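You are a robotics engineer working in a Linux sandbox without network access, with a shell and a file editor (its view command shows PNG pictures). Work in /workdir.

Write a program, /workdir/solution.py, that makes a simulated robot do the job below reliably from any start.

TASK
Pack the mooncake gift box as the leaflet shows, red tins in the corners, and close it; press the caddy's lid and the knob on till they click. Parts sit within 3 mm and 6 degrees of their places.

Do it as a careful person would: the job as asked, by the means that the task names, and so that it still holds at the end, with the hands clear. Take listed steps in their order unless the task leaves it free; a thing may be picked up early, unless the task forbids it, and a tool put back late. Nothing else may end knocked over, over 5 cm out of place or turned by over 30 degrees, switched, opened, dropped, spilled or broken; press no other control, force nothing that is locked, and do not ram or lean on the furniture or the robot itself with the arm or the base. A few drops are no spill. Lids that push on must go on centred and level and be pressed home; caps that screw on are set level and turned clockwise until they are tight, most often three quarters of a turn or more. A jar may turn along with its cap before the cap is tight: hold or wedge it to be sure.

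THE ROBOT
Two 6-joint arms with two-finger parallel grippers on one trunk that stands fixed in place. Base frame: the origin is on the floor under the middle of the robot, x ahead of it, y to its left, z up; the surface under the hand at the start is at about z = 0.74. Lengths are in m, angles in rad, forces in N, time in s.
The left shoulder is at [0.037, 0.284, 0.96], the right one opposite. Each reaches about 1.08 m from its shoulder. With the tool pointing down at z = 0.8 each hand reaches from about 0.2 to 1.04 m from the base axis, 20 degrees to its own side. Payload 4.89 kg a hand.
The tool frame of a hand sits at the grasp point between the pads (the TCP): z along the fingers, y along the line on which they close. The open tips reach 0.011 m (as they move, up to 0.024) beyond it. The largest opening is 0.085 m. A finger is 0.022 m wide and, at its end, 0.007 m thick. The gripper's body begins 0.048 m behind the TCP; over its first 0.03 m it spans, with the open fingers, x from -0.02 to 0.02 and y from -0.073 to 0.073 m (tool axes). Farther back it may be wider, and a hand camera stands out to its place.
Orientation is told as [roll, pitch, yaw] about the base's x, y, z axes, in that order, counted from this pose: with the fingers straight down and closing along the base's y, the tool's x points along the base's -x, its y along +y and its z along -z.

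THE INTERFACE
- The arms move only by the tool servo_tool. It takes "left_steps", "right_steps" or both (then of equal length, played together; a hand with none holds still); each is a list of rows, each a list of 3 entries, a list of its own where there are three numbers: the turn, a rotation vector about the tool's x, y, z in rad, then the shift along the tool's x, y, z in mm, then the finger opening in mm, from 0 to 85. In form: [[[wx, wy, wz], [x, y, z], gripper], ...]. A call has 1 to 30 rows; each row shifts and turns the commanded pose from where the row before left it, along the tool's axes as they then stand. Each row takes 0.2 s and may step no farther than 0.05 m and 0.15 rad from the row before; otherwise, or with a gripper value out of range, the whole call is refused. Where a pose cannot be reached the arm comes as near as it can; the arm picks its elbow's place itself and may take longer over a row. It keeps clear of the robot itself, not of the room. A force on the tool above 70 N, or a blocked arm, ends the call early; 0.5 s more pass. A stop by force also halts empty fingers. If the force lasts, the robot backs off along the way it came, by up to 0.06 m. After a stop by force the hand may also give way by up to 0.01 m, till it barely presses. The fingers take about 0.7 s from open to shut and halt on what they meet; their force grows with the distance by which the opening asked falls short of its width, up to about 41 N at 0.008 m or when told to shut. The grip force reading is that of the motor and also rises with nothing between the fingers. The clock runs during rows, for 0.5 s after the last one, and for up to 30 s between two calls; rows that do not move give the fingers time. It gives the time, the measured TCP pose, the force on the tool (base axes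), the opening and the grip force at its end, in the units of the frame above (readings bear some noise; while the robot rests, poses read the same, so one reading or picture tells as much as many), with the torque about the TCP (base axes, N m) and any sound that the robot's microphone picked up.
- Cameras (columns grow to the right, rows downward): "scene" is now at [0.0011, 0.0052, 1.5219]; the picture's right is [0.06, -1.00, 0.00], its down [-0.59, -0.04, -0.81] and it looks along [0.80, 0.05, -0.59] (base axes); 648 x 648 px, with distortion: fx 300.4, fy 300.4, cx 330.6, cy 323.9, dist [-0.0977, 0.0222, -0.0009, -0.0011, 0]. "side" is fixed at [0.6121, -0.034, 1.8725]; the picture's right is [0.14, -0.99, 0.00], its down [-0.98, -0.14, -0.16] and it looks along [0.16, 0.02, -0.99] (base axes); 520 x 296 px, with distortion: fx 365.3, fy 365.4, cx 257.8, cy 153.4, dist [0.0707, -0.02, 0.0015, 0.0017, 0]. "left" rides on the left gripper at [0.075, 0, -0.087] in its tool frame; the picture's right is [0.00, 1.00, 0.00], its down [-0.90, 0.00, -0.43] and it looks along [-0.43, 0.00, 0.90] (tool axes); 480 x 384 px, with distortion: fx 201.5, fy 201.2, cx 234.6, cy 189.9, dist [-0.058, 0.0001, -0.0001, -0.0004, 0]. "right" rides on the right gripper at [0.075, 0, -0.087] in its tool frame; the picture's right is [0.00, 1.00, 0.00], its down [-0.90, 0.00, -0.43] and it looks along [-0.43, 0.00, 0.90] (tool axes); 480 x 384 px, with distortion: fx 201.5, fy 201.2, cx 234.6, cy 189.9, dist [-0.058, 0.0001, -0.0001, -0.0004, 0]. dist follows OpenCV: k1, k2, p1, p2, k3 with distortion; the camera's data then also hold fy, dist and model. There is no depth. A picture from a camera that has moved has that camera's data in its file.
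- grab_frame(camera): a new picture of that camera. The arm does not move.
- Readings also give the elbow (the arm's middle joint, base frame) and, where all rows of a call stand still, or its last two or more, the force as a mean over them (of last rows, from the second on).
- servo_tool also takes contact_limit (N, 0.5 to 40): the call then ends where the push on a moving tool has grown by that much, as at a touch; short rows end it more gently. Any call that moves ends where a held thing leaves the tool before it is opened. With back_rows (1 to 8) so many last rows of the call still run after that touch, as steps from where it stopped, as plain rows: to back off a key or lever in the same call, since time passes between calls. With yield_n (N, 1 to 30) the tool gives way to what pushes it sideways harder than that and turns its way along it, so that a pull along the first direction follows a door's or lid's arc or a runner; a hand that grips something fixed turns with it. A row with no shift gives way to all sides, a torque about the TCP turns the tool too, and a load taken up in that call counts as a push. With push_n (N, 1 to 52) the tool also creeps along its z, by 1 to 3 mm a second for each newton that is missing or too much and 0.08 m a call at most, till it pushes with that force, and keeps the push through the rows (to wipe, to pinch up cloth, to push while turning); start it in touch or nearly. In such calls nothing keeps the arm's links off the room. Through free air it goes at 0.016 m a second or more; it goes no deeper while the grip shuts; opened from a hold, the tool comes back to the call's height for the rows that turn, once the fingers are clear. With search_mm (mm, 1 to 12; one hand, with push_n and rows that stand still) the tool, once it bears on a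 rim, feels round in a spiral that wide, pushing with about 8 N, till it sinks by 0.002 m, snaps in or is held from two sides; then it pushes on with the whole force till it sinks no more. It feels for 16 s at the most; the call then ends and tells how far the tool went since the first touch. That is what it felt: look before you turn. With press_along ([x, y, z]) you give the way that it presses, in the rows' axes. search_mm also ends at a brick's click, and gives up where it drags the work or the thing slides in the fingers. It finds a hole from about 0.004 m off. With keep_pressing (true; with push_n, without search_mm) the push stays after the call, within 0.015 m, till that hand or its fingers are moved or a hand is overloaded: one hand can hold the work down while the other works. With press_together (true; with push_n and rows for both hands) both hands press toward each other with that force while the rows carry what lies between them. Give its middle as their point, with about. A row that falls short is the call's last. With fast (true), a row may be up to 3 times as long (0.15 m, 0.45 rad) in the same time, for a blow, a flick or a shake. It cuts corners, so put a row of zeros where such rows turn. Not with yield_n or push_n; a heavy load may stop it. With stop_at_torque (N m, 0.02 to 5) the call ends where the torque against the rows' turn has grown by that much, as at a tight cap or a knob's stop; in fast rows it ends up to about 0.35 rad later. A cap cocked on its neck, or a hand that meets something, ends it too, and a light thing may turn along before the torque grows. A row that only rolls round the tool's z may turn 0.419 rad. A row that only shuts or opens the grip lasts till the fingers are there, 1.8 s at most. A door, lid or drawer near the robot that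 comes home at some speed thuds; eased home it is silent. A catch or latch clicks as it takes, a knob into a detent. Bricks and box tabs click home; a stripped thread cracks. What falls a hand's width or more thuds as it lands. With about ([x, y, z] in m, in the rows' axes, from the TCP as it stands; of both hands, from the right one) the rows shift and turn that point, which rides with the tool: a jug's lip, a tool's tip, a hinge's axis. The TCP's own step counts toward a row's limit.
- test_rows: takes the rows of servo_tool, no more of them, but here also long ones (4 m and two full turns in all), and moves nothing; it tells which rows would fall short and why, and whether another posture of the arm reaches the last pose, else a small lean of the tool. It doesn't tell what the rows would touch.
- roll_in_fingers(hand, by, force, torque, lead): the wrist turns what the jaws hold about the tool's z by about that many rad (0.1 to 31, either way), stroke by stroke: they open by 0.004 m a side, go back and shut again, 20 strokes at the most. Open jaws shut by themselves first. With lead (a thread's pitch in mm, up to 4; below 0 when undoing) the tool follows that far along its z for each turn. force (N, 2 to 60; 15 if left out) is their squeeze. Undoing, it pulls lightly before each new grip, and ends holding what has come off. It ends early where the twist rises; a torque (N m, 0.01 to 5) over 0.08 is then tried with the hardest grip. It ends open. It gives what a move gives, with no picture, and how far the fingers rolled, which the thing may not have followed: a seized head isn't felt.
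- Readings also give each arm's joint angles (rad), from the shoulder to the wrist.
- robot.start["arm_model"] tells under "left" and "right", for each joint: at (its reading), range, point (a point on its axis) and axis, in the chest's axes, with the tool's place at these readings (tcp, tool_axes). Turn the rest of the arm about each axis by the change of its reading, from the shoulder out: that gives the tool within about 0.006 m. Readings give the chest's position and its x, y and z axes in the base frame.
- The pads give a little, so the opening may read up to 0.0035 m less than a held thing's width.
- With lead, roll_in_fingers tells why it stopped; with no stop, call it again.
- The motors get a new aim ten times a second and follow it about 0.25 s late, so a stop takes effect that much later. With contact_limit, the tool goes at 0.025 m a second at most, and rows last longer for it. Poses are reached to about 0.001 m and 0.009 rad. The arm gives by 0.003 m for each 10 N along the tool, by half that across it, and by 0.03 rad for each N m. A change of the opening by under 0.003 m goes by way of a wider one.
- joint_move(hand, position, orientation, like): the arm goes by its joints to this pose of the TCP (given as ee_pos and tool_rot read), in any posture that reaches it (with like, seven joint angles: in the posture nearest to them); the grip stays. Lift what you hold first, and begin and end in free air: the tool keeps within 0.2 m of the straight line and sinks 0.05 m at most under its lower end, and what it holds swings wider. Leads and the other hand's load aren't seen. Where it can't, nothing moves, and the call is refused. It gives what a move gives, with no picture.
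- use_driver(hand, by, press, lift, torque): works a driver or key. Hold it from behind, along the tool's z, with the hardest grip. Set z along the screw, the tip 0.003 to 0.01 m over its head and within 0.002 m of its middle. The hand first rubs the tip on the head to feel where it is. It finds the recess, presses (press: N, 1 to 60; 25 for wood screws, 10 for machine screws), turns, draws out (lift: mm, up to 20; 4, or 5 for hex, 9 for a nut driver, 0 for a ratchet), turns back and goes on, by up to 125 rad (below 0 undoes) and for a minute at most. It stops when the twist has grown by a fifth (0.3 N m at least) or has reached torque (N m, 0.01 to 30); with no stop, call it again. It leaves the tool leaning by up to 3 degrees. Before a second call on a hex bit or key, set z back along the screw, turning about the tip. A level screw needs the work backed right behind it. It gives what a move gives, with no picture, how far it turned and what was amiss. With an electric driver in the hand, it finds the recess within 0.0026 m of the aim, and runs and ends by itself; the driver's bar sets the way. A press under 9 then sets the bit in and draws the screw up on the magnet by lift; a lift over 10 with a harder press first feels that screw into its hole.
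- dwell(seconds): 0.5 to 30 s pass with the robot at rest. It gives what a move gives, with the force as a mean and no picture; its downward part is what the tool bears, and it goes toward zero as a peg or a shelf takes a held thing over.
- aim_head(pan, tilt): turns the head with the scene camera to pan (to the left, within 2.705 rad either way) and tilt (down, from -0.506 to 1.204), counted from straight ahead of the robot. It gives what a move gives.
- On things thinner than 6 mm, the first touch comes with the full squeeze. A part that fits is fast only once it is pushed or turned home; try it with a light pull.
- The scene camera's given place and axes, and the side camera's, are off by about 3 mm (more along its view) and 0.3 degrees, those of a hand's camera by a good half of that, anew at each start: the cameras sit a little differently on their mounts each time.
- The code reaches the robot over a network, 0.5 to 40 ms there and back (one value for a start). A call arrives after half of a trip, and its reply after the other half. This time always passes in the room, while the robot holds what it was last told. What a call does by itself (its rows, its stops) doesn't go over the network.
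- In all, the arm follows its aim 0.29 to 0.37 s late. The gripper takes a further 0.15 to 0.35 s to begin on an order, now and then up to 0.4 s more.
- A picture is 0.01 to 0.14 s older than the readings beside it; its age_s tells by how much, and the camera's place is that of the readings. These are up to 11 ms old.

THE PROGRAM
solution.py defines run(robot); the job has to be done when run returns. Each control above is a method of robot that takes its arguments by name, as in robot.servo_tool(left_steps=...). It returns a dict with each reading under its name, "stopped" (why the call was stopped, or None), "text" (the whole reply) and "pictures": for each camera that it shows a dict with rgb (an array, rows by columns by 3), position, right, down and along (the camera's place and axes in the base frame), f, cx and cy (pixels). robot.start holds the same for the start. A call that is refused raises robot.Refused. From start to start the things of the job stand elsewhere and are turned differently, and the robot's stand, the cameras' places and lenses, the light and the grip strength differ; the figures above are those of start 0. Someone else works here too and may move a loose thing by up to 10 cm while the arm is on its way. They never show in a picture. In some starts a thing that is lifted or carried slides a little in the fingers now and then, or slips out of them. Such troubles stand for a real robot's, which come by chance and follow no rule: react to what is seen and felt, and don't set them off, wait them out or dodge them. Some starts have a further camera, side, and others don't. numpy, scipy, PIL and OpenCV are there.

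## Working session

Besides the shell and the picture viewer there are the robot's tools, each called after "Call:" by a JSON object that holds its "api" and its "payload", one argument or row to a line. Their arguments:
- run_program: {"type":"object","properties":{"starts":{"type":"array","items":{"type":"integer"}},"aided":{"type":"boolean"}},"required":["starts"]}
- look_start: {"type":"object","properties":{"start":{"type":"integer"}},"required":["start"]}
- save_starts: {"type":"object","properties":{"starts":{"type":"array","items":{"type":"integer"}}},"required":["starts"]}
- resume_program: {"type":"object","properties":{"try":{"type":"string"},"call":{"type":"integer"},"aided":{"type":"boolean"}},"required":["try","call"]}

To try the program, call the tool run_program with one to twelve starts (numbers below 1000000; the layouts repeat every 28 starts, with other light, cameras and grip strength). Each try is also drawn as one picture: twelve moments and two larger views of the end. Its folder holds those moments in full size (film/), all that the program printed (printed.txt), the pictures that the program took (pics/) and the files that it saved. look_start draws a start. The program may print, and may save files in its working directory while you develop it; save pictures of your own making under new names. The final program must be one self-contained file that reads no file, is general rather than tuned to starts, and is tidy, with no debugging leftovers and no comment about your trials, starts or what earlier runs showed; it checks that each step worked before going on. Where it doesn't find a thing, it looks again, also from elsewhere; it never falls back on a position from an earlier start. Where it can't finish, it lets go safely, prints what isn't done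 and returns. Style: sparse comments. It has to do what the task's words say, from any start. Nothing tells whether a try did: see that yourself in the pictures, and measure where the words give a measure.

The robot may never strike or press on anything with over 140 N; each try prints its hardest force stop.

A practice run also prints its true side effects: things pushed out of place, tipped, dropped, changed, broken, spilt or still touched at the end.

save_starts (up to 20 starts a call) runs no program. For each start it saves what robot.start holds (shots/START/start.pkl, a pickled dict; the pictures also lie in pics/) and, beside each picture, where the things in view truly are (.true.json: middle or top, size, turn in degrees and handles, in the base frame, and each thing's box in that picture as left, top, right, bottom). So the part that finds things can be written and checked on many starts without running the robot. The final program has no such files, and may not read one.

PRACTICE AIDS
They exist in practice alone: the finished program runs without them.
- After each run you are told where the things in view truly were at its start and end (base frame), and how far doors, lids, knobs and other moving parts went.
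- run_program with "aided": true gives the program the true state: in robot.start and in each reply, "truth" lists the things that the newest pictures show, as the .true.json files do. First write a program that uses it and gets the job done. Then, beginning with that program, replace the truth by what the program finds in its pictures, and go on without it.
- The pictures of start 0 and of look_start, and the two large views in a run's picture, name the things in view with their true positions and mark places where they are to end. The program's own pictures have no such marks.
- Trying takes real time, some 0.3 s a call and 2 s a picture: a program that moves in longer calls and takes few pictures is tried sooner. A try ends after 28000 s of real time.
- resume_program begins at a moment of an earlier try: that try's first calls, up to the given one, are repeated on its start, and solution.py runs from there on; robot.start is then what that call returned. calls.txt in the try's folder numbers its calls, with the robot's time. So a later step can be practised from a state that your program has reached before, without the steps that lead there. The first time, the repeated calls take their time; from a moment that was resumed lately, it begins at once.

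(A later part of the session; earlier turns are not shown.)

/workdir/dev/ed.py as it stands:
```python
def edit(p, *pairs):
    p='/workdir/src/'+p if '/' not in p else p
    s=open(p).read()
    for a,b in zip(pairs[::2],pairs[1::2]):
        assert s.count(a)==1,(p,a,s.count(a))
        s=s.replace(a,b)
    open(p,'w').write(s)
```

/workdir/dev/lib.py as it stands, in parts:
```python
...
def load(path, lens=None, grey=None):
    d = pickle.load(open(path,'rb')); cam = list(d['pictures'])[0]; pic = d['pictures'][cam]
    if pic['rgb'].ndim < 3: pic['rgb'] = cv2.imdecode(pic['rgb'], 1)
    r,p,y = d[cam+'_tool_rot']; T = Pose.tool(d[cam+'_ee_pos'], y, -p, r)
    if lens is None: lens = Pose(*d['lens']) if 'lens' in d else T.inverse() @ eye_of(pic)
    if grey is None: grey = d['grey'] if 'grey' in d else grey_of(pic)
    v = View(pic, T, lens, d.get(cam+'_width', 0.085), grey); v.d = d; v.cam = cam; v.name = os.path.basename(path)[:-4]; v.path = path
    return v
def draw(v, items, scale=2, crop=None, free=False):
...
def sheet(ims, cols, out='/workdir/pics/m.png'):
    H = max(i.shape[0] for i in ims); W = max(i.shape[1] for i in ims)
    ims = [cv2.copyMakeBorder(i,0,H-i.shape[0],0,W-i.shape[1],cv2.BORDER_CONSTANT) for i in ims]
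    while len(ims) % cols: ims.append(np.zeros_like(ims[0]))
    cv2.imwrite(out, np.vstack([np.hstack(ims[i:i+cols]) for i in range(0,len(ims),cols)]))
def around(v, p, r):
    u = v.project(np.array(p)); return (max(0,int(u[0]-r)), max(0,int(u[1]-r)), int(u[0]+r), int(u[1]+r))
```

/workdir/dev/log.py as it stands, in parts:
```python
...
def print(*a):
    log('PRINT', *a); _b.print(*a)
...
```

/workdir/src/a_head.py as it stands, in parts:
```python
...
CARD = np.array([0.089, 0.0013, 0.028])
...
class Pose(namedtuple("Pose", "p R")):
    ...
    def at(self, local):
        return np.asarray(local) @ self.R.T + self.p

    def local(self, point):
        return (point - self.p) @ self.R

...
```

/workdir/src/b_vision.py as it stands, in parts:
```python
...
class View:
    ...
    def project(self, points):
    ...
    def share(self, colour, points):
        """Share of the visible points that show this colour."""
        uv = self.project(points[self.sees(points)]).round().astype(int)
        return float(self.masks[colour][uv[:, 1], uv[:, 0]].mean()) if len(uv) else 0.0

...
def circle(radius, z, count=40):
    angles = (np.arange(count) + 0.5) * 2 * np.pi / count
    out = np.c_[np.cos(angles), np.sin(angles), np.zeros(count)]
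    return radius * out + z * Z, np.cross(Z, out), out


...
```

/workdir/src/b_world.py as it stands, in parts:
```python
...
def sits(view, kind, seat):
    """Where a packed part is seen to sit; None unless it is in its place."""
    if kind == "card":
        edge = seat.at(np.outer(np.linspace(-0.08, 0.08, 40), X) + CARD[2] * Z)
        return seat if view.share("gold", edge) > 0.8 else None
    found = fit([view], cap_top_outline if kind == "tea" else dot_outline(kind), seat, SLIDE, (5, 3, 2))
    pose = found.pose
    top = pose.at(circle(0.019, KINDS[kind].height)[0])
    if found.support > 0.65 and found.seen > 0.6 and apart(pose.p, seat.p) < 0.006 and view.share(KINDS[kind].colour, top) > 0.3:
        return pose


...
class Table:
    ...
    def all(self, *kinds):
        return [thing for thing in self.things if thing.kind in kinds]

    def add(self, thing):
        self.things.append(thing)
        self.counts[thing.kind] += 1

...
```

Call:
{"api": "run_program", "payload": {
  "starts": [84,85,86,87,88,89,90,91,92,93,94,95]
}}

```text
start 84: the program ran to its end; ended at 827 s after 452 calls; force stops 0; side effects: none; picture: runs/032_start84/film.png
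truly, at the start (base frame, m): 
truly, at the end (base frame, m): mooncake box base middle [0.876, 0.134, 0.758], turned 93.0 degrees; slotted card divider middle [0.874, 0.162, 0.761], turned 3.0 degrees; slotted card divider middle [0.877, 0.104, 0.761], turned 3.0 degrees; slotted card divider middle [0.904, 0.135, 0.761], turned -87.0 degrees; slotted card divider middle [0.847, 0.131, 0.761], turned -87.0 degrees; lotus mooncake tin middle [0.929, 0.193, 0.769], turned -89.0 degrees; lotus mooncake tin middle [0.821, 0.074, 0.769], turned 16.0 degrees; lotus mooncake tin middle [0.815, 0.187, 0.769], turned 125.0 degrees; lotus mooncake tin middle [0.936, 0.079, 0.769], turned -162.0 degrees; bean mooncake tin middle [0.88, 0.076, 0.769], turned -101.0 degrees; bean mooncake tin middle [0.818, 0.13, 0.769], turned -126.0 degrees; bean mooncake tin middle [0.933, 0.135, 0.769], turned 57.0 degrees; bean mooncake tin middle [0.872, 0.191, 0.769], turned -65.0 degrees; tea caddy middle [0.875, 0.134, 0.767], turned -142.0 degrees; mooncake box lid middle [0.876, 0.134, 0.775], turned 3.0 degrees; tea caddy lid middle [0.875, 0.134, 0.785], turned 117.0 degrees
Setback: the fingers missed the blue tin.
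Setback: the blue tin has moved.
The box is packed and closed.

start 85: the program ran to its end; ended at 707 s after 400 calls; force stops 0; side effects: none; picture: runs/032_start85/film.png
truly, at the start (base frame, m): 
truly, at the end (base frame, m): mooncake box base middle [0.828, 0.05, 0.758], turned -90.0 degrees; slotted card divider middle [0.828, 0.079, 0.761], turned 0.0 degrees; slotted card divider middle [0.828, 0.021, 0.761], turned -180.0 degrees; slotted card divider middle [0.857, 0.05, 0.761], turned -90.0 degrees; slotted card divider middle [0.798, 0.05, 0.761], turned -90.0 degrees; lotus mooncake tin middle [0.883, 0.107, 0.769], turned -80.0 degrees; lotus mooncake tin middle [0.772, -0.009, 0.769], turned -57.0 degrees; lotus mooncake tin middle [0.769, 0.106, 0.769], turned -165.0 degrees; lotus mooncake tin middle [0.885, -0.007, 0.769], turned -32.0 degrees; bean mooncake tin middle [0.885, 0.05, 0.769], turned -177.0 degrees; bean mooncake tin middle [0.827, 0.106, 0.769], turned 112.0 degrees; bean mooncake tin middle [0.77, 0.049, 0.769], turned -74.0 degrees; bean mooncake tin middle [0.829, -0.007, 0.769], turned -62.0 degrees; tea caddy middle [0.828, 0.05, 0.767], turned 65.0 degrees; mooncake box lid middle [0.827, 0.05, 0.775], turned -89.0 degrees; tea caddy lid middle [0.828, 0.05, 0.785], turned 37.0 degrees
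The box is packed and closed.

start 86: the program ran to its end; ended at 737 s after 414 calls; force stops 0; side effects: none; picture: runs/032_start86/film.png
truly, at the start (base frame, m): 
truly, at the end (base frame, m): mooncake box base middle [0.881, 0.09, 0.758], turned -21.0 degrees; slotted card divider middle [0.891, 0.117, 0.761], turned -21.0 degrees; slotted card divider middle [0.87, 0.062, 0.761], turned -21.0 degrees; slotted card divider middle [0.908, 0.08, 0.761], turned -111.0 degrees; slotted card divider middle [0.854, 0.1, 0.761], turned -111.0 degrees; lotus mooncake tin middle [0.954, 0.122, 0.769], turned 60.0 degrees; lotus mooncake tin middle [0.848, 0.164, 0.769], turned 109.0 degrees; lotus mooncake tin middle [0.912, 0.015, 0.769], turned 68.0 degrees; lotus mooncake tin middle [0.807, 0.056, 0.769], turned -133.0 degrees; bean mooncake tin middle [0.934, 0.069, 0.769], turned -170.0 degrees; bean mooncake tin middle [0.827, 0.11, 0.769], turned -54.0 degrees; bean mooncake tin middle [0.86, 0.036, 0.769], turned -18.0 degrees; bean mooncake tin middle [0.901, 0.143, 0.769], turned -84.0 degrees; tea caddy middle [0.881, 0.09, 0.767], turned -74.0 degrees; mooncake box lid middle [0.882, 0.089, 0.775], turned -21.0 degrees; tea caddy lid middle [0.881, 0.09, 0.785], turned -110.0 degrees
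The box is packed and closed.

start 87: the program ran to its end; ended at 954 s after 516 calls; force stops 0; side effects: none; picture: runs/032_start87/film.png
truly, at the start (base frame, m): mooncake box base middle [0.88, 0.181, 0.758], turned 180.0 degrees; slotted card divider middle [0.653, -0.148, 0.759], turned -91.0 degrees; slotted card divider middle [0.689, -0.148, 0.759], turned -91.0 degrees; slotted card divider middle [0.725, -0.149, 0.759], turned -91.0 degrees; slotted card divider middle [0.761, -0.149, 0.759], turned -91.0 degrees; lotus mooncake tin middle [0.917, -0.029, 0.762], turned -127.0 degrees; lotus mooncake tin middle [0.87, -0.362, 0.762], turned 47.0 degrees; lotus mooncake tin middle [0.857, -0.119, 0.762], turned -22.0 degrees; lotus mooncake tin middle [0.94, -0.145, 0.762], turned 12.0 degrees; bean mooncake tin middle [0.676, 0.052, 0.762], turned -29.0 degrees; bean mooncake tin middle [0.771, -0.299, 0.762], turned -132.0 degrees; bean mooncake tin middle [0.997, -0.241, 0.762], turned 114.0 degrees; bean mooncake tin middle [0.975, -0.335, 0.762], turned -139.0 degrees; tea caddy middle [0.814, -0.009, 0.76], turned -108.0 degrees; mooncake box lid middle [0.886, 0.485, 0.771], turned 150.0 degrees; tea caddy lid middle [0.694, 0.287, 0.746], turned -65.0 degrees
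truly, at the end (base frame, m): mooncake box base middle [0.879, 0.184, 0.758], turned 180.0 degrees; slotted card divider middle [0.879, 0.212, 0.761], turned 0.0 degrees; slotted card divider middle [0.879, 0.154, 0.761], turned 0.0 degrees; slotted card divider middle [0.908, 0.183, 0.761], turned -90.0 degrees; slotted card divider middle [0.85, 0.183, 0.761], turned -90.0 degrees; lotus mooncake tin middle [0.936, 0.24, 0.769], turned -114.0 degrees; lotus mooncake tin middle [0.821, 0.127, 0.769], turned 74.0 degrees; lotus mooncake tin middle [0.936, 0.127, 0.769], turned -8.0 degrees; lotus mooncake tin middle [0.823, 0.241, 0.769], turned 35.0 degrees; bean mooncake tin middle [0.936, 0.184, 0.769], turned -59.0 degrees; bean mooncake tin middle [0.879, 0.241, 0.769], turned -99.0 degrees; bean mooncake tin middle [0.878, 0.126, 0.769], turned 128.0 degrees; bean mooncake tin middle [0.822, 0.184, 0.769], turned -77.0 degrees; tea caddy middle [0.879, 0.184, 0.767], turned -122.0 degrees; mooncake box lid middle [0.879, 0.183, 0.775], turned 90.0 degrees; tea caddy lid middle [0.879, 0.184, 0.785], turned -94.0 degrees
Setback: the divider slipped out of the fingers.
Setback: the arm was stopped on its way.
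Setback: the fingers missed the red tin.
The box is packed and closed.

start 88: the program ran to its end; ended at 841 s after 466 calls; force stops 0; side effects: none; picture: runs/032_start88/film.png
truly, at the start (base frame, m): 
truly, at the end (base frame, m): mooncake box base middle [0.898, -0.061, 0.758], turned -17.0 degrees; slotted card divider middle [0.907, -0.033, 0.761], turned 163.0 degrees; slotted card divider middle [0.89, -0.089, 0.761], turned 163.0 degrees; slotted card divider middle [0.926, -0.069, 0.761], turned -107.0 degrees; slotted card divider middle [0.871, -0.052, 0.761], turned -107.0 degrees; lotus mooncake tin middle [0.936, -0.133, 0.769], turned -94.0 degrees; lotus mooncake tin middle [0.827, -0.099, 0.769], turned -179.0 degrees; lotus mooncake tin middle [0.861, 0.01, 0.769], turned 43.0 degrees; lotus mooncake tin middle [0.97, -0.024, 0.769], turned 109.0 degrees; bean mooncake tin middle [0.915, -0.007, 0.769], turned -158.0 degrees; bean mooncake tin middle [0.844, -0.044, 0.769], turned 115.0 degrees; bean mooncake tin middle [0.953, -0.078, 0.769], turned -108.0 degrees; bean mooncake tin middle [0.881, -0.117, 0.769], turned 104.0 degrees; tea caddy middle [0.898, -0.061, 0.767], turned 170.0 degrees; mooncake box lid middle [0.898, -0.062, 0.775], turned -107.0 degrees; tea caddy lid middle [0.898, -0.061, 0.785], turned 125.0 degrees
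Setback: the red tin slipped out of the fingers.
The box is packed and closed.

start 89: the program ran to its end; ended at 882 s after 496 calls; force stops 0; side effects: none; picture: runs/032_start89/film.png
truly, at the start (base frame, m): 
truly, at the end (base frame, m): mooncake box base middle [0.866, 0.149, 0.758], turned 7.0 degrees; slotted card divider middle [0.862, 0.178, 0.761], turned 7.0 degrees; slotted card divider middle [0.869, 0.12, 0.761], turned 7.0 degrees; slotted card divider middle [0.894, 0.152, 0.761], turned -83.0 degrees; slotted card divider middle [0.837, 0.145, 0.761], turned -83.0 degrees; lotus mooncake tin middle [0.929, 0.098, 0.769], turned 69.0 degrees; lotus mooncake tin middle [0.916, 0.212, 0.769], turned 126.0 degrees; lotus mooncake tin middle [0.801, 0.198, 0.769], turned 174.0 degrees; lotus mooncake tin middle [0.815, 0.085, 0.769], turned 134.0 degrees; bean mooncake tin middle [0.922, 0.157, 0.769], turned 7.0 degrees; bean mooncake tin middle [0.809, 0.142, 0.769], turned 153.0 degrees; bean mooncake tin middle [0.859, 0.205, 0.769], turned 28.0 degrees; bean mooncake tin middle [0.872, 0.092, 0.769], turned -45.0 degrees; tea caddy middle [0.864, 0.149, 0.767], turned 10.0 degrees; mooncake box lid middle [0.866, 0.149, 0.775], turned 7.0 degrees; tea caddy lid middle [0.864, 0.149, 0.785], turned -119.0 degrees
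Setback: the blue tin slipped out of the fingers.
The box is packed and closed.

start 90: the program ran to its end; ended at 795 s after 434 calls; force stops 0; side effects: none; picture: runs/032_start90/film.png
truly, at the start (base frame, m): 
truly, at the end (base frame, m): mooncake box base middle [0.849, 0.11, 0.758], turned -88.0 degrees; slotted card divider middle [0.848, 0.139, 0.761], turned 2.0 degrees; slotted card divider middle [0.85, 0.081, 0.761], turned 2.0 degrees; slotted card divider middle [0.877, 0.111, 0.761], turned -88.0 degrees; slotted card divider middle [0.82, 0.109, 0.761], turned -87.0 degrees; lotus mooncake tin middle [0.795, 0.05, 0.769], turned 113.0 degrees; lotus mooncake tin middle [0.789, 0.165, 0.769], turned -48.0 degrees; lotus mooncake tin middle [0.902, 0.17, 0.769], turned -58.0 degrees; lotus mooncake tin middle [0.907, 0.055, 0.769], turned -87.0 degrees; bean mooncake tin middle [0.852, 0.053, 0.769], turned 25.0 degrees; bean mooncake tin middle [0.792, 0.108, 0.769], turned -42.0 degrees; bean mooncake tin middle [0.905, 0.113, 0.769], turned 69.0 degrees; bean mooncake tin middle [0.846, 0.167, 0.769], turned -156.0 degrees; tea caddy middle [0.848, 0.111, 0.767], turned -47.0 degrees; mooncake box lid middle [0.849, 0.111, 0.775], turned 92.0 degrees; tea caddy lid middle [0.848, 0.111, 0.785], turned 37.0 degrees
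Setback: the red tin slipped out of the fingers.
The box is packed and closed.

start 91: the program ran to its end; ended at 754 s after 425 calls; force stops 0; side effects: none; picture: runs/032_start91/film.png
truly, at the start (base frame, m): 
truly, at the end (base frame, m): mooncake box base middle [0.828, -0.05, 0.758], turned -90.0 degrees; slotted card divider middle [0.828, -0.021, 0.761], turned -180.0 degrees; slotted card divider middle [0.828, -0.079, 0.761], turned -180.0 degrees; slotted card divider middle [0.857, -0.05, 0.761], turned -90.0 degrees; slotted card divider middle [0.799, -0.05, 0.761], turned -90.0 degrees; lotus mooncake tin middle [0.771, -0.107, 0.769], turned 129.0 degrees; lotus mooncake tin middle [0.883, 0.007, 0.769], turned 75.0 degrees; lotus mooncake tin middle [0.77, 0.006, 0.769], turned -74.0 degrees; lotus mooncake tin middle [0.884, -0.107, 0.769], turned -12.0 degrees; bean mooncake tin middle [0.828, -0.107, 0.769], turned 78.0 degrees; bean mooncake tin middle [0.77, -0.05, 0.769], turned -75.0 degrees; bean mooncake tin middle [0.827, 0.007, 0.769], turned 2.0 degrees; bean mooncake tin middle [0.884, -0.051, 0.769], turned 164.0 degrees; tea caddy middle [0.828, -0.051, 0.767], turned 39.0 degrees; mooncake box lid middle [0.827, -0.05, 0.775], turned -90.0 degrees; tea caddy lid middle [0.828, -0.051, 0.785], turned -76.0 degrees
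The box is packed and closed.

start 92: the program ran to its end; ended at 875 s after 482 calls; force stops 0; side effects: none; picture: runs/032_start92/film.png
truly, at the start (base frame, m): mooncake box base middle [0.897, 0.03, 0.758], turned 81.0 degrees; slotted card divider middle [0.663, -0.259, 0.759], turned -92.0 degrees; slotted card divider middle [0.699, -0.26, 0.759], turned -92.0 degrees; slotted card divider middle [0.735, -0.261, 0.759], turned -92.0 degrees; slotted card divider middle [0.771, -0.263, 0.759], turned -92.0 degrees; lotus mooncake tin middle [0.851, -0.237, 0.762], turned 56.0 degrees; lotus mooncake tin middle [0.916, -0.358, 0.762], turned -43.0 degrees; lotus mooncake tin middle [0.939, -0.242, 0.762], turned -3.0 degrees; lotus mooncake tin middle [0.831, -0.379, 0.762], turned -46.0 degrees; bean mooncake tin middle [1.024, -0.419, 0.762], turned 149.0 degrees; bean mooncake tin middle [0.756, -0.481, 0.762], turned 154.0 degrees; bean mooncake tin middle [0.863, -0.144, 0.762], turned -96.0 degrees; bean mooncake tin middle [0.938, -0.512, 0.762], turned -54.0 degrees; tea caddy middle [0.751, 0.385, 0.76], turned -13.0 degrees; mooncake box lid middle [0.916, 0.363, 0.771], turned 83.0 degrees; tea caddy lid middle [0.726, -0.04, 0.746], turned 24.0 degrees
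truly, at the end (base frame, m): mooncake box base middle [0.895, 0.027, 0.758], turned 81.0 degrees; slotted card divider middle [0.89, -0.002, 0.761], turned -9.0 degrees; slotted card divider middle [0.899, 0.055, 0.761], turned -9.0 degrees; slotted card divider middle [0.924, 0.022, 0.761], turned -99.0 degrees; slotted card divider middle [0.866, 0.031, 0.761], turned -99.0 degrees; lotus mooncake tin middle [0.83, -0.02, 0.769], turned 65.0 degrees; lotus mooncake tin middle [0.848, 0.093, 0.769], turned -9.0 degrees; lotus mooncake tin middle [0.944, -0.038, 0.769], turned 3.0 degrees; lotus mooncake tin middle [0.96, 0.074, 0.769], turned -9.0 degrees; bean mooncake tin middle [0.952, 0.018, 0.769], turned -157.0 degrees; bean mooncake tin middle [0.885, -0.029, 0.769], turned 174.0 degrees; bean mooncake tin middle [0.905, 0.083, 0.769], turned -87.0 degrees; bean mooncake tin middle [0.839, 0.036, 0.769], turned -2.0 degrees; tea caddy middle [0.895, 0.027, 0.767], turned -66.0 degrees; mooncake box lid middle [0.894, 0.027, 0.775], turned 81.0 degrees; tea caddy lid middle [0.895, 0.027, 0.785], turned 0.0 degrees
Setback: the divider can't be brought to its place in this grip.
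Setback: the fingers missed the red tin.
The box is packed and closed.

start 93: the program ran to its end; ended at 756 s after 426 calls; force stops 0; side effects: none; picture: runs/032_start93/film.png
truly, at the start (base frame, m): 
truly, at the end (base frame, m): mooncake box base middle [0.761, 0.043, 0.758], turned 96.0 degrees; slotted card divider middle [0.758, 0.072, 0.761], turned 6.0 degrees; slotted card divider middle [0.764, 0.015, 0.761], turned -174.0 degrees; slotted card divider middle [0.789, 0.046, 0.761], turned -84.0 degrees; slotted card divider middle [0.732, 0.041, 0.761], turned -84.0 degrees; lotus mooncake tin middle [0.698, 0.094, 0.769], turned 40.0 degrees; lotus mooncake tin middle [0.823, -0.007, 0.769], turned 178.0 degrees; lotus mooncake tin middle [0.81, 0.105, 0.769], turned -9.0 degrees; lotus mooncake tin middle [0.71, -0.019, 0.769], turned 81.0 degrees; bean mooncake tin middle [0.818, 0.05, 0.769], turned 129.0 degrees; bean mooncake tin middle [0.704, 0.037, 0.769], turned 92.0 degrees; bean mooncake tin middle [0.755, 0.1, 0.769], turned -51.0 degrees; bean mooncake tin middle [0.766, -0.013, 0.769], turned -82.0 degrees; tea caddy middle [0.76, 0.044, 0.767], turned -120.0 degrees; mooncake box lid middle [0.762, 0.044, 0.775], turned -84.0 degrees; tea caddy lid middle [0.76, 0.044, 0.785], turned 60.0 degrees
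The box is packed and closed.

start 94: the program ran to its end; ended at 944 s after 515 calls; force stops 0; side effects: none; picture: runs/032_start94/film.png
truly, at the start (base frame, m): 
truly, at the end (base frame, m): mooncake box base middle [0.826, 0.017, 0.758], turned -89.0 degrees; slotted card divider middle [0.825, 0.046, 0.761], turned 1.0 degrees; slotted card divider middle [0.826, -0.012, 0.761], turned -179.0 degrees; slotted card divider middle [0.855, 0.018, 0.761], turned -89.0 degrees; slotted card divider middle [0.797, 0.017, 0.761], turned -89.0 degrees; lotus mooncake tin middle [0.769, -0.041, 0.769], turned 38.0 degrees; lotus mooncake tin middle [0.767, 0.073, 0.769], turned -146.0 degrees; lotus mooncake tin middle [0.881, 0.075, 0.769], turned -37.0 degrees; lotus mooncake tin middle [0.883, -0.039, 0.769], turned 5.0 degrees; bean mooncake tin middle [0.824, 0.074, 0.769], turned 112.0 degrees; bean mooncake tin middle [0.826, -0.04, 0.769], turned 138.0 degrees; bean mooncake tin middle [0.881, 0.018, 0.769], turned 35.0 degrees; bean mooncake tin middle [0.768, 0.015, 0.769], turned 98.0 degrees; tea caddy middle [0.825, 0.016, 0.767], turned -133.0 degrees; mooncake box lid middle [0.825, 0.018, 0.775], turned 1.0 degrees; tea caddy lid middle [0.825, 0.016, 0.785], turned -48.0 degrees
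Setback: the divider slipped out of the fingers.
Setback: the red tin slipped out of the fingers.
Setback: the blue tin slipped out of the fingers.
Setback: the fingers missed the blue tin.
Setback: the blue tin has moved.
The box is packed and closed.

start 95: the program ran to its end; ended at 761 s after 415 calls; force stops 0; side effects: none; picture: runs/032_start95/film.png
truly, at the start (base frame, m): mooncake box base middle [0.888, 0.123, 0.758], turned 12.0 degrees; slotted card divider middle [0.649, -0.137, 0.759], turned -88.0 degrees; slotted card divider middle [0.685, -0.136, 0.759], turned -88.0 degrees; slotted card divider middle [0.721, -0.135, 0.759], turned -88.0 degrees; slotted card divider middle [0.757, -0.134, 0.759], turned -88.0 degrees; lotus mooncake tin middle [0.856, -0.109, 0.762], turned 75.0 degrees; lotus mooncake tin middle [0.829, -0.254, 0.762], turned -122.0 degrees; lotus mooncake tin middle [0.722, -0.314, 0.762], turned 113.0 degrees; lotus mooncake tin middle [1.026, -0.206, 0.762], turned -82.0 degrees; bean mooncake tin middle [0.942, -0.05, 0.762], turned -44.0 degrees; bean mooncake tin middle [0.979, -0.301, 0.762], turned 69.0 degrees; bean mooncake tin middle [0.714, 0.056, 0.762], turned -127.0 degrees; bean mooncake tin middle [0.941, -0.168, 0.762], turned 162.0 degrees; tea caddy middle [0.702, 0.154, 0.76], turned -72.0 degrees; mooncake box lid middle [0.882, 0.434, 0.771], turned 24.0 degrees; tea caddy lid middle [0.675, 0.556, 0.746], turned -103.0 degrees
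truly, at the end (base frame, m): mooncake box base middle [0.886, 0.127, 0.758], turned 12.0 degrees; slotted card divider middle [0.881, 0.155, 0.761], turned 12.0 degrees; slotted card divider middle [0.892, 0.098, 0.761], turned 12.0 degrees; slotted card divider middle [0.915, 0.132, 0.761], turned -78.0 degrees; slotted card divider middle [0.858, 0.12, 0.761], turned -78.0 degrees; lotus mooncake tin middle [0.93, 0.194, 0.769], turned 86.0 degrees; lotus mooncake tin middle [0.842, 0.059, 0.769], turned -108.0 degrees; lotus mooncake tin middle [0.953, 0.084, 0.769], turned 137.0 degrees; lotus mooncake tin middle [0.819, 0.171, 0.769], turned -58.0 degrees; bean mooncake tin middle [0.942, 0.139, 0.769], turned -60.0 degrees; bean mooncake tin middle [0.83, 0.115, 0.769], turned 138.0 degrees; bean mooncake tin middle [0.874, 0.183, 0.769], turned -117.0 degrees; bean mooncake tin middle [0.898, 0.071, 0.769], turned 175.0 degrees; tea caddy middle [0.885, 0.127, 0.767], turned -75.0 degrees; mooncake box lid middle [0.885, 0.127, 0.775], turned 12.0 degrees; tea caddy lid middle [0.885, 0.127, 0.785], turned -152.0 degrees
The box is packed and closed.
```

```bash
cd /workdir; python dev/sum.py 032 | cut -c1-200
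```

```text
== 032_start84
 #4 insert_divider ['divider 2'] | card left tilt 0.0 
    212.5 check v030 card BAD
 #8 pack ['red tin 2'] | red left tilt 0.3 
    370.3 DO centre red [-1.6, -2.6, 0.0]
 #11 pack ['blue tin 1'] | blue left tilt 0.5 
    495.8 PRINT Setback: the fingers missed the blue tin.
 #12 pack ['blue tin 1'] | blue left tilt 0.5 
    506.9 see v059 blue [873.3, -181.7] d [0.0, 0.0] dyaw 0.0 LOST
    506.9 GONE v059 blue [873.3, -181.7]
    506.9 NEW v059 blue [849.8, -260.0] 0.0
    506.9 PRINT Setback: the blue tin has moved.
 #13 pack ['blue tin 1'] | blue left tilt 0.6 
    528.8 inhand v061 blue d [-0.2, -0.3, -0.1] rot [-0.1, 31.9, 0.1] sup 0.89 seen 0.78 w 49.2
 #14 pack ['blue tin 2'] | blue right tilt 0.5 
    575.9 inhand v066 blue d [-0.2, 0.0, -0.6] rot [-0.1, 41.8, -0.2] sup 0.89 seen 0.73 w 49.0
 #20 check_all []
    769.0 DO centre blue [-1.6, 1.2, 0.0]
 #21 close_box [] | lid left tilt 0.0 
    826.6 PRINT The box is packed and closed.
   final [1.1, 0.7, 1.3, 1.4, 1.5, 0.5, 2.0, 0.5, 0.8, 1.6]
== 032_start85
 #14 pack ['blue tin 4'] | blue right tilt 0.0 
    551.8 inhand v069 blue d [0.5, -0.0, -6.4] rot [-0.0, 6.1, 0.0] sup 1.00 seen 0.62 w 48.7
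 #19 close_box [] | lid left tilt 0.0 
    707.3 PRINT The box is packed and closed.
   final [0.9, 0.6, 1.2, 1.2, 0.4, 0.4, 0.5, 0.8, 0.1]
== 032_start86
 #5 insert_divider ['divider 3'] | card right tilt 0.5 
    227.1 inhand v032 card d [-3.6, -0.0, 0.0] rot [-0.0, -0.0, 0.9] sup 1.00 seen 0.43 w 2.4
 #19 close_box [] | lid left tilt 0.0 
    737.2 PRINT The box is packed and closed.
   final [0.5, 0.9, 1.0, 0.8, 0.2, 0.6, 0.7, 0.3, 0.6]
== 032_start87
 #3 insert_divider ['divider 1'] | card left tilt 0.0 
    132.4 PRINT Setback: the divider slipped out of the fingers.
    133.1 !! left stopped in row 1 (left hand): the held thing left the tool; the commanded pose is now the measured one [] at [688.4, -147.4, 855.6] w 0.0003
    133.1 PRINT Setback: the arm was stopped on its way.
    160.5 FALLEN v028 card near [688.2, -147.7, 819.7] ('at', [689.2, -149.0, 759.7], 'axis', [-0.02, 0.0, 1.0])
 #8 pack ['red tin 1'] | red left tilt 0.3 
    382.3 PRINT Setback: the fingers missed the red tin.
 #9 pack ['red tin 1'] | red left tilt 0.3 
    388.8 GONE v048 red [856.4, -119.1]
    425.8 survey to v057
 #10 pack ['red tin 2'] | red right tilt 0.6 
    477.1 inhand v061 red d [-0.7, 0.2, 0.2] rot [0.0, 21.8, 0.0] sup 0.79 seen 0.78 w 49.6
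 #11 pack ['red tin 3'] | red right tilt 0.5 
    540.2 DO centre red [-1.9, 0.7, 0.0]
 #14 pack ['blue tin 2'] | blue left tilt 0.5 
    683.1 inhand v078 blue d [0.0, -0.0, -0.1] rot [0.0, 39.3, 0.2] sup 0.89 seen 0.75 w 49.5
    702.4 DO centre blue [2.2, -2.0, 0.0]
 #21 close_box [] | lid left tilt 0.0 
    954.2 PRINT The box is packed and closed.
   final [0.3, 0.5, 0.4, 0.8, 0.7, 0.6, 1.6, 0.4, 0.2]
== 032_start88
 #5 insert_divider ['divider 3']
    202.4 DO shift_box
    274.4 DID tamp -1.1
 #10 pack ['red tin 4'] | red right tilt 0.0 
    437.5 !! right stopped in row 4 (right hand): the held thing left the tool; the commanded pose is now the measured one [] at [841.3, -301.1, 854.9] w 0.0412
    437.5 PRINT Setback: the red tin slipped out of the fingers.
    457.8 FALLEN v058 red near [841.3, -301.2, 814.2] ('at', [840.0, -313.7, 761.7], 'axis', [-0.0, 0.0, 1.0])
 #12 pack ['blue tin 1'] | blue right tilt 0.6 
    522.0 inhand v064 blue d [-0.6, 0.1, -3.9] rot [-0.0, 29.4, 0.0] sup 0.92 seen 0.80 w 49.2
 #13 pack ['blue tin 2'] | blue right tilt 0.2 
    544.5 see v067 blue [764.9, -437.8] d [1.1, -4.4] dyaw 0.0
 #16 press_on ['cap', 'caddy'] | cap left tilt 0.0 
    677.5 see v081 caddy [660.3, 114.6] d [-0.0, 4.7] dyaw 0.0
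 #19 check_all []
    769.2 DO centre tea [-1.2, -1.4, 0.0]
 #20 close_box [] | lid left tilt 0.3 
    841.0 PRINT The box is packed and closed.
   final [0.4, 0.7, 0.4, 0.4, 0.8, 0.6, 1.3, 0.3, 1.8, 0.4]
== 032_start89
 #4 insert_divider ['divider 2'] | card left tilt 0.0 
    211.2 DID tamp -0.7
 #5 insert_divider ['divider 3'] | card left tilt 0.0 
    230.5 inhand v033 card d [0.2, 0.1, -0.0] rot [0.0, -0.0, 2.0] sup 0.68 seen 0.39 w 2.4
 #6 insert_divider ['divider 4'] | card left tilt 0.0 
    271.8 inhand v037 card d [-0.0, 0.3, -0.0] rot [-0.0, 0.0, 4.2] sup 0.76 seen 0.39 w 2.7
 #7 pack ['red tin 1'] | red left tilt 0.4 
    332.7 DO centre red [-2.1, -0.6, 0.0]
 #8 pack ['red tin 2'] | red left tilt 0.4 
    393.9 DO centre red [-2.3, 0.4, 0.0]
 #12 pack ['blue tin 2'] | blue right tilt 0.5 
    574.0 inhand v062 blue d [0.5, -0.1, -0.6] rot [-0.1, 39.9, 0.1] sup 0.95 seen 0.72 w 49.4
 #13 pack ['blue tin 3'] | blue right tilt 0.3 
    607.2 PRINT Setback: the blue tin slipped out of the fingers.
    627.4 FALLEN v071 blue near [955.8, -125.8, 814.6] ('at', [958.5, -145.4, 761.6], 'axis', [-0.0, 0.0, 1.0])
 #19 check_all []
    807.5 DO centre blue [1.8, 0.7, 0.0]
    823.5 DO centre blue [-1.7, -1.0, 0.0]
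 #20 close_box [] | lid left tilt 0.0 
    881.9 PRINT The box is packed and closed.
   final [0.1, 0.9, 1.4, 1.1, 1.7, 1.9, 2.0, 0.8, 1.4, 0.7, 0.1]
== 032_start90
 #3 insert_divider ['divider 1'] | card left tilt 0.0 
    154.5 DID tamp -0.9
 #6 insert_divider ['divider 4'] | card left tilt 0.1 
    262.0 inhand v037 card d [-0.1, 0.3, 0.0] rot [0.0, -0.0, 3.9] sup 0.76 seen 0.39 w 2.4
 #7 pack ['red tin 1'] | red left tilt 0.2 
    301.8 !! left stopped in row 8 (left hand): the held thing left the tool; the commanded pose is now the measured one [] at [846.3, 112.0, 856.8] w 0.0416
    301.8 PRINT Setback: the red tin slipped out of the fingers.
    321.8 FALLEN v046 red near [849.6, 111.1, 814.5] ('at', [849.3, 50.6, 780.0], 'axis', [-0.03, 0.73, 0.69])
    321.8 DO relocate
    380.2 DID put_down [880.0, -100.0, 740.0] lean 0.00
 #10 pack ['red tin 3'] | red right tilt 0.2 
    459.8 see v057 red [881.6, -405.8] d [4.8, 1.1] dyaw 0.0
 #14 pack ['blue tin 3'] | blue right tilt 0.1 
    607.1 see v073 blue [957.7, -313.4] d [4.4, 1.5] dyaw 0.0
 #16 press_on ['cap', 'caddy'] | cap left tilt 0.0 
    687.7 inhand v083 cap d [0.3, -0.0, -4.9] rot [0.1, -19.8, -0.0] sup 1.00 seen 0.71 w 49.1
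 #20 close_box [] | lid left tilt 0.0 
    794.5 PRINT The box is packed and closed.
   final [1.5, 1.0, 0.8, 1.2, 0.7, 0.9, 0.8, 0.3, 1.1]
== 032_start91
 #7 pack ['red tin 1'] | red right tilt 0.2 
    289.7 see v039 red [1009.9, -512.0] d [4.3, -1.2] dyaw 0.0
 #18 check_all []
    685.5 DO centre blue [-2.0, 0.5, 0.0]
 #19 close_box [] | lid left tilt 0.0 
    753.6 PRINT The box is packed and closed.
   final [1.5, 0.7, 0.4, 0.4, 0.9, 2.1, 0.4, 0.7, 1.0, 0.3]
== 032_start92
 #5 insert_divider ['divider 3'] | card right tilt 0.5 
    224.6 see v031 card [735.3, -255.7] d [-0.3, 5.2] dyaw -2.6
    238.8 inhand v032 card d [-6.0, 0.1, -0.0] rot [0.0, -0.0, -1.9] sup 1.00 seen 0.43 w 2.4
    238.8 PRINT Setback: the divider can't be brought to its place in this grip.
    238.8 DO put_back
    252.1 DID put_down [735.3, -255.7, 745.0] lean 0.00
 #8 pack ['red tin 1'] | red right tilt 0.6 
    351.2 PRINT Setback: the fingers missed the red tin.
 #9 pack ['red tin 1'] | red right tilt 0.6 
    356.1 GONE v042 red [851.2, -237.2]
    356.1 NEW v042 red [866.7, -292.7] 0.0
    370.7 inhand v043 red d [-3.4, 1.1, 1.6] rot [-0.1, 65.7, -0.1] sup 0.68 seen 0.70 w 49.1
    392.3 DO centre red [2.6, 1.1, 0.0]
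 #10 pack ['red tin 2'] | red right tilt 0.3 
    447.2 inhand v049 red d [0.4, 0.0, -1.9] rot [-0.2, 61.3, -0.4] sup 0.95 seen 0.68 w 49.5
 #13 pack ['blue tin 1'] | blue right tilt 0.4 
    580.2 DO centre blue [1.2, -2.1, 0.0]
 #19 press_on ['knob', 'lid'] | knob left tilt 0.0 
    822.0 see v085 lid [916.4, 362.5] d [0.4, 4.1] dyaw 1.4
 #21 close_box [] | lid left tilt 0.1 
    874.8 PRINT The box is packed and closed.
   final [0.3, 1.3, 1.0, 0.2, 0.4, 1.0, 0.8, 0.3, 0.3]
== 032_start93
 #8 pack ['red tin 2'] | red right tilt 0.0 
    339.4 see v043 red [669.3, -392.0] d [4.5, 0.8] dyaw 0.0
 #12 pack ['blue tin 2'] | blue right tilt 0.5 
    519.3 inhand v061 blue d [-0.1, 0.1, -0.5] rot [-0.1, 33.8, -0.1] sup 0.88 seen 0.72 w 49.7
 #19 close_box [] | lid left tilt 0.0 
    755.6 PRINT The box is packed and closed.
   final [1.5, 0.5, 0.6, 0.8, 0.4, 0.6, 1.2, 0.1, 1.0]
== 032_start94
 #3 insert_divider ['divider 1'] | card right tilt 0.0 
    129.7 PRINT Setback: the divider slipped out of the fingers.
    151.5 FALLEN v028 card near [680.5, -251.6, 819.6] ('at', [681.9, -251.4, 759.9], 'axis', [0.02, 0.0, -1.0])
 #5 insert_divider ['divider 2'] | card left tilt 0.0 
    262.8 check v038 card BAD
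 #8 pack ['red tin 1'] | red right tilt 0.3 
    381.2 lower left -0.6 off [2.9, -0.7] rot [-4.8, -1.0, 1.9]
 #11 pack ['red tin 4'] | red right tilt 0.0 
    472.7 PRINT Setback: the red tin slipped out of the fingers.
    492.9 FALLEN v066 red near [894.4, -319.5, 813.5] ('at', [895.1, -331.0, 761.8], 'axis', [-0.0, 0.0, 1.0])
 #13 pack ['blue tin 1'] | blue right tilt 0.3 
    564.2 PRINT Setback: the blue tin slipped out of the fingers.
    584.6 FALLEN v077 blue near [972.0, -78.2, 814.0] ('at', [962.8, -93.8, 761.7], 'axis', [0.0, -0.0, 1.0])
 #14 pack ['blue tin 1'] | blue right tilt 0.3 
    611.5 PRINT Setback: the fingers missed the blue tin.
 #15 pack ['blue tin 1'] | blue right tilt 0.3 
    619.0 see v080 blue [962.9, -93.8] d [0.0, 0.0] dyaw 0.0 LOST
    619.0 GONE v080 blue [962.9, -93.8]
    619.0 PRINT Setback: the blue tin has moved.
    650.8 survey to v088
 #17 pack ['blue tin 2'] | blue right tilt 0.1 
    714.3 inhand v095 blue d [0.7, -0.0, -3.3] rot [-0.0, 2.4, 0.0] sup 0.97 seen 0.62 w 49.3
 #22 press_on ['knob', 'lid'] | knob left tilt 0.0 
    877.2 see v112 knob [706.8, 291.6] d [0.1, 4.3] dyaw 0.0
 #24 close_box [] | lid left tilt 0.0 
    944.5 PRINT The box is packed and closed.
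   final [0.9, 1.2, 0.6, 0.7, 1.7, 0.6, 1.0, 0.6, 1.2]
== 032_start95
 #9 pack ['red tin 3'] | red right tilt 0.4 
    410.5 DO centre red [-2.7, 1.2, 0.0]
 #19 close_box [] | lid left tilt 0.0 
    761.2 PRINT The box is packed and closed.
   final [0.1, 1.0, 0.1, 0.5, 0.4, 0.4, 0.9, 0.5, 0.7]
```

```bash
cd /workdir; grep -A1 -h "card BAD" runs/032_start{84,94}/log.txt; cat > dev/c1.py <<'E'
exec(open('/workdir/dev/lib.py').read())
ims=[]
for run,n in (('032_start84',30),('032_start84',31),('032_start94',38),('032_start94',39)):
    v=load('runs/%s/v%03d.pkl'%(run,n))
    box=[Pose(p,R) for k,p,R in v.d['things'] if k=='box'][0]
    im=draw(v,[],scale=3)
    for k,p,R in v.d['packed']:
        seat=Pose(p,R); edge = seat.at(np.outer(np.linspace(-0.08, 0.08, 40), X) + CARD[2] * Z)
        print(run,n,k,[round(v.share('gold',edge+d*seat.R[:,1]),2) for d in (-.001,-.0005,0,.0005,.001)], seat.local(v.eye.p))
        for u in v.project(edge): cv2.circle(im,tuple(np.round((u+.5)*3-.5).astype(int)),1,(255,255,0),-1)
    c=around(v,box.p+0.03*Z,85); ims.append(im[c[1]*3:c[3]*3,c[0]*3:c[2]*3])
sheet(ims,4)
E
python dev/c1.py
```

```text
 212.5    check v030 card BAD
 215.6    see v031 box [874.9, 130.3] d [-0.1, 0.3] dyaw -1.4 
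--
 262.8    check v038 card BAD
 265.8    see v039 box [825.1, 18.8] d [0.0, -0.7] dyaw -0.6 
032_start84 30 card [0.93, 0.95, 0.95, 0.97, 0.97] [-0.0777  0.0614  0.2512]
032_start84 30 card [0.12, 0.4, 0.85, 0.95, 0.97] [-0.0777  0.0044  0.2512]
032_start84 31 card [1.0, 1.0, 0.97, 0.95, 0.62] [-0.0717 -0.0206  0.25  ]
032_start84 31 card [1.0, 1.0, 1.0, 0.97, 0.95] [-0.0717 -0.0776  0.25  ]
032_start94 38 card [0.7, 0.85, 0.93, 0.97, 0.97] [-0.0758  0.0733  0.2495]
032_start94 38 card [0.28, 0.62, 0.82, 0.95, 1.0] [-0.0758  0.0163  0.2495]
032_start94 39 card [1.0, 0.97, 0.85, 0.38, 0.23] [-0.0787 -0.0113  0.2498]
032_start94 39 card [1.0, 1.0, 1.0, 0.95, 0.8] [-0.0787 -0.0683  0.2498]
```

View /workdir/pics/m.png

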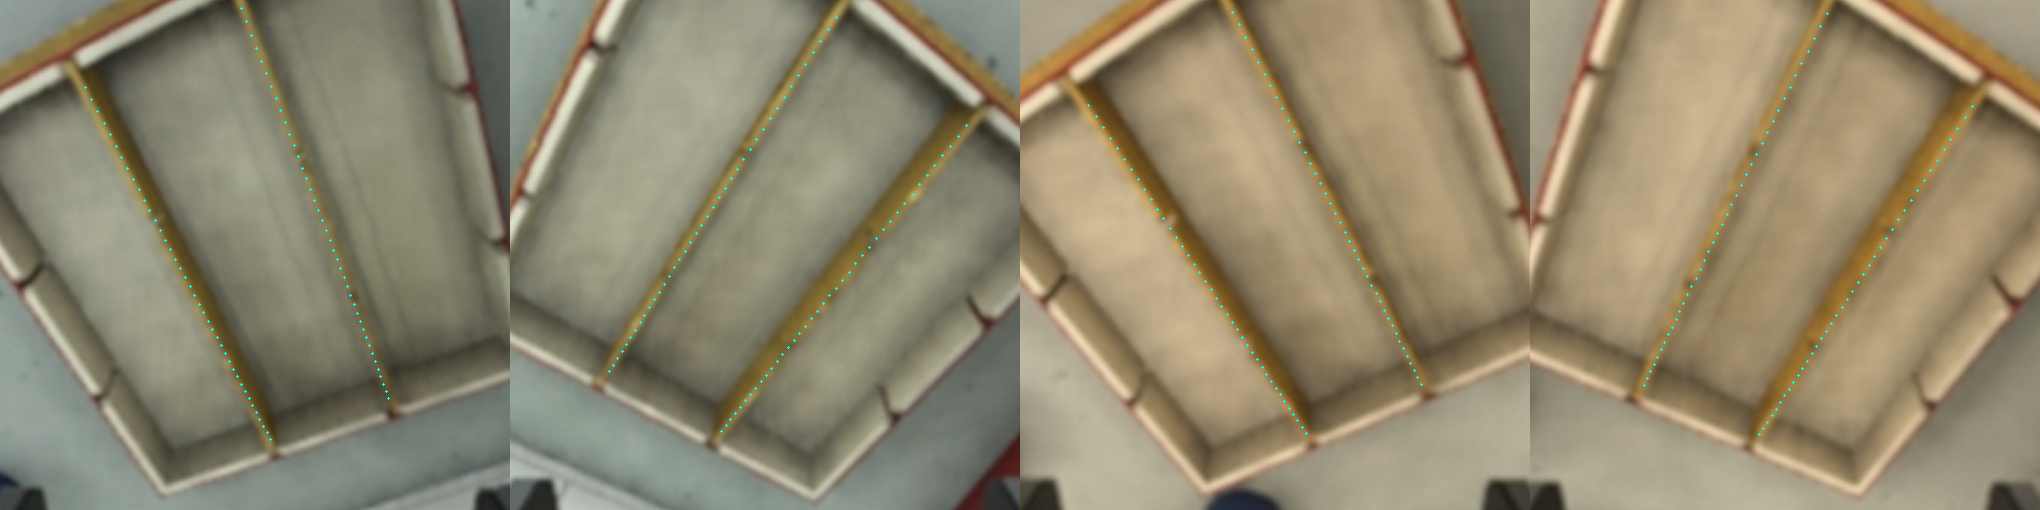

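```bash
cd /workdir; python - <<'E'
exec(open('/workdir/dev/ed.py').read())
edit('b_world.py', '''        return seat if view.share("gold", edge) > 0.8 else None
''', '''        share = max(view.share("gold", edge + aside * seat.R[:, 1]) for aside in (-0.0007, 0.0, 0.0007))
        return seat if share > 0.8 else None
''')
E
cat src/*.py > /tmp/all.py; awk 'length>120{print FILENAME":"FNR": "length}' src/*.py | tr '\n' ' '; python - <<'E'
import ast,collections,re
src=open('/tmp/all.py').read(); t=ast.parse(src)
names=set()
for n in ast.walk(t):
    if isinstance(n,(ast.FunctionDef,ast.ClassDef)): names.add(n.name)
    elif isinstance(n,ast.Name) and isinstance(n.ctx,ast.Store): names.add(n.id)
    elif isinstance(n,ast.Attribute) and isinstance(n.ctx,ast.Store): names.add(n.attr)
    elif isinstance(n,ast.arg): names.add(n.arg)
    elif isinstance(n,ast.alias): names.add(n.asname or n.name)
print('\nonce:',[n for n in sorted(names) if len(re.findall(r'\b'+n+r'\b',src))<2])
for f in ast.walk(t):
    if isinstance(f,ast.FunctionDef):
        st={n.id for n in ast.walk(f) if isinstance(n,ast.Name) and isinstance(n.ctx,ast.Store)}|{a.arg for a in f.args.args}
        ld={n.id for n in ast.walk(f) if isinstance(n,ast.Name) and isinstance(n.ctx,ast.Load)}
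        u=st-ld-{'_','self'}
        if u: print(f.name,u)
E
```

```text
src/b_vision.py:43: 122 src/b_world.py:56: 121 src/b_world.py:124: 129 src/b_world.py:198: 127 src/b_world.py:200: 124 src/b_world.py:212: 122 src/b_xfallen.py:27: 121 src/b_xfallen.py:84: 123 src/d_plan.py:42: 131 src/d_plan.py:45: 133 src/d_plan.py:48: 125 src/d_plan.py:55: 131 src/d_plan.py:143: 121 src/d_plan.py:176: 138 src/d_plan.py:207: 121 src/d_plan.py:244: 122 src/e_job.py:8: 123 src/e_job.py:9: 125 src/e_job.py:11: 121 src/e_job.py:20: 127 src/e_job.py:147: 126 src/e_job.py:461: 122 src/e_job.py:561: 123 src/e_job.py:572: 127 
once: ['__matmul__', 'on_level', 'run']
cap_top_outline {'eye'}
slots_show {'kind'}
hollow_shows {'kind'}
step_shows {'kind'}
```

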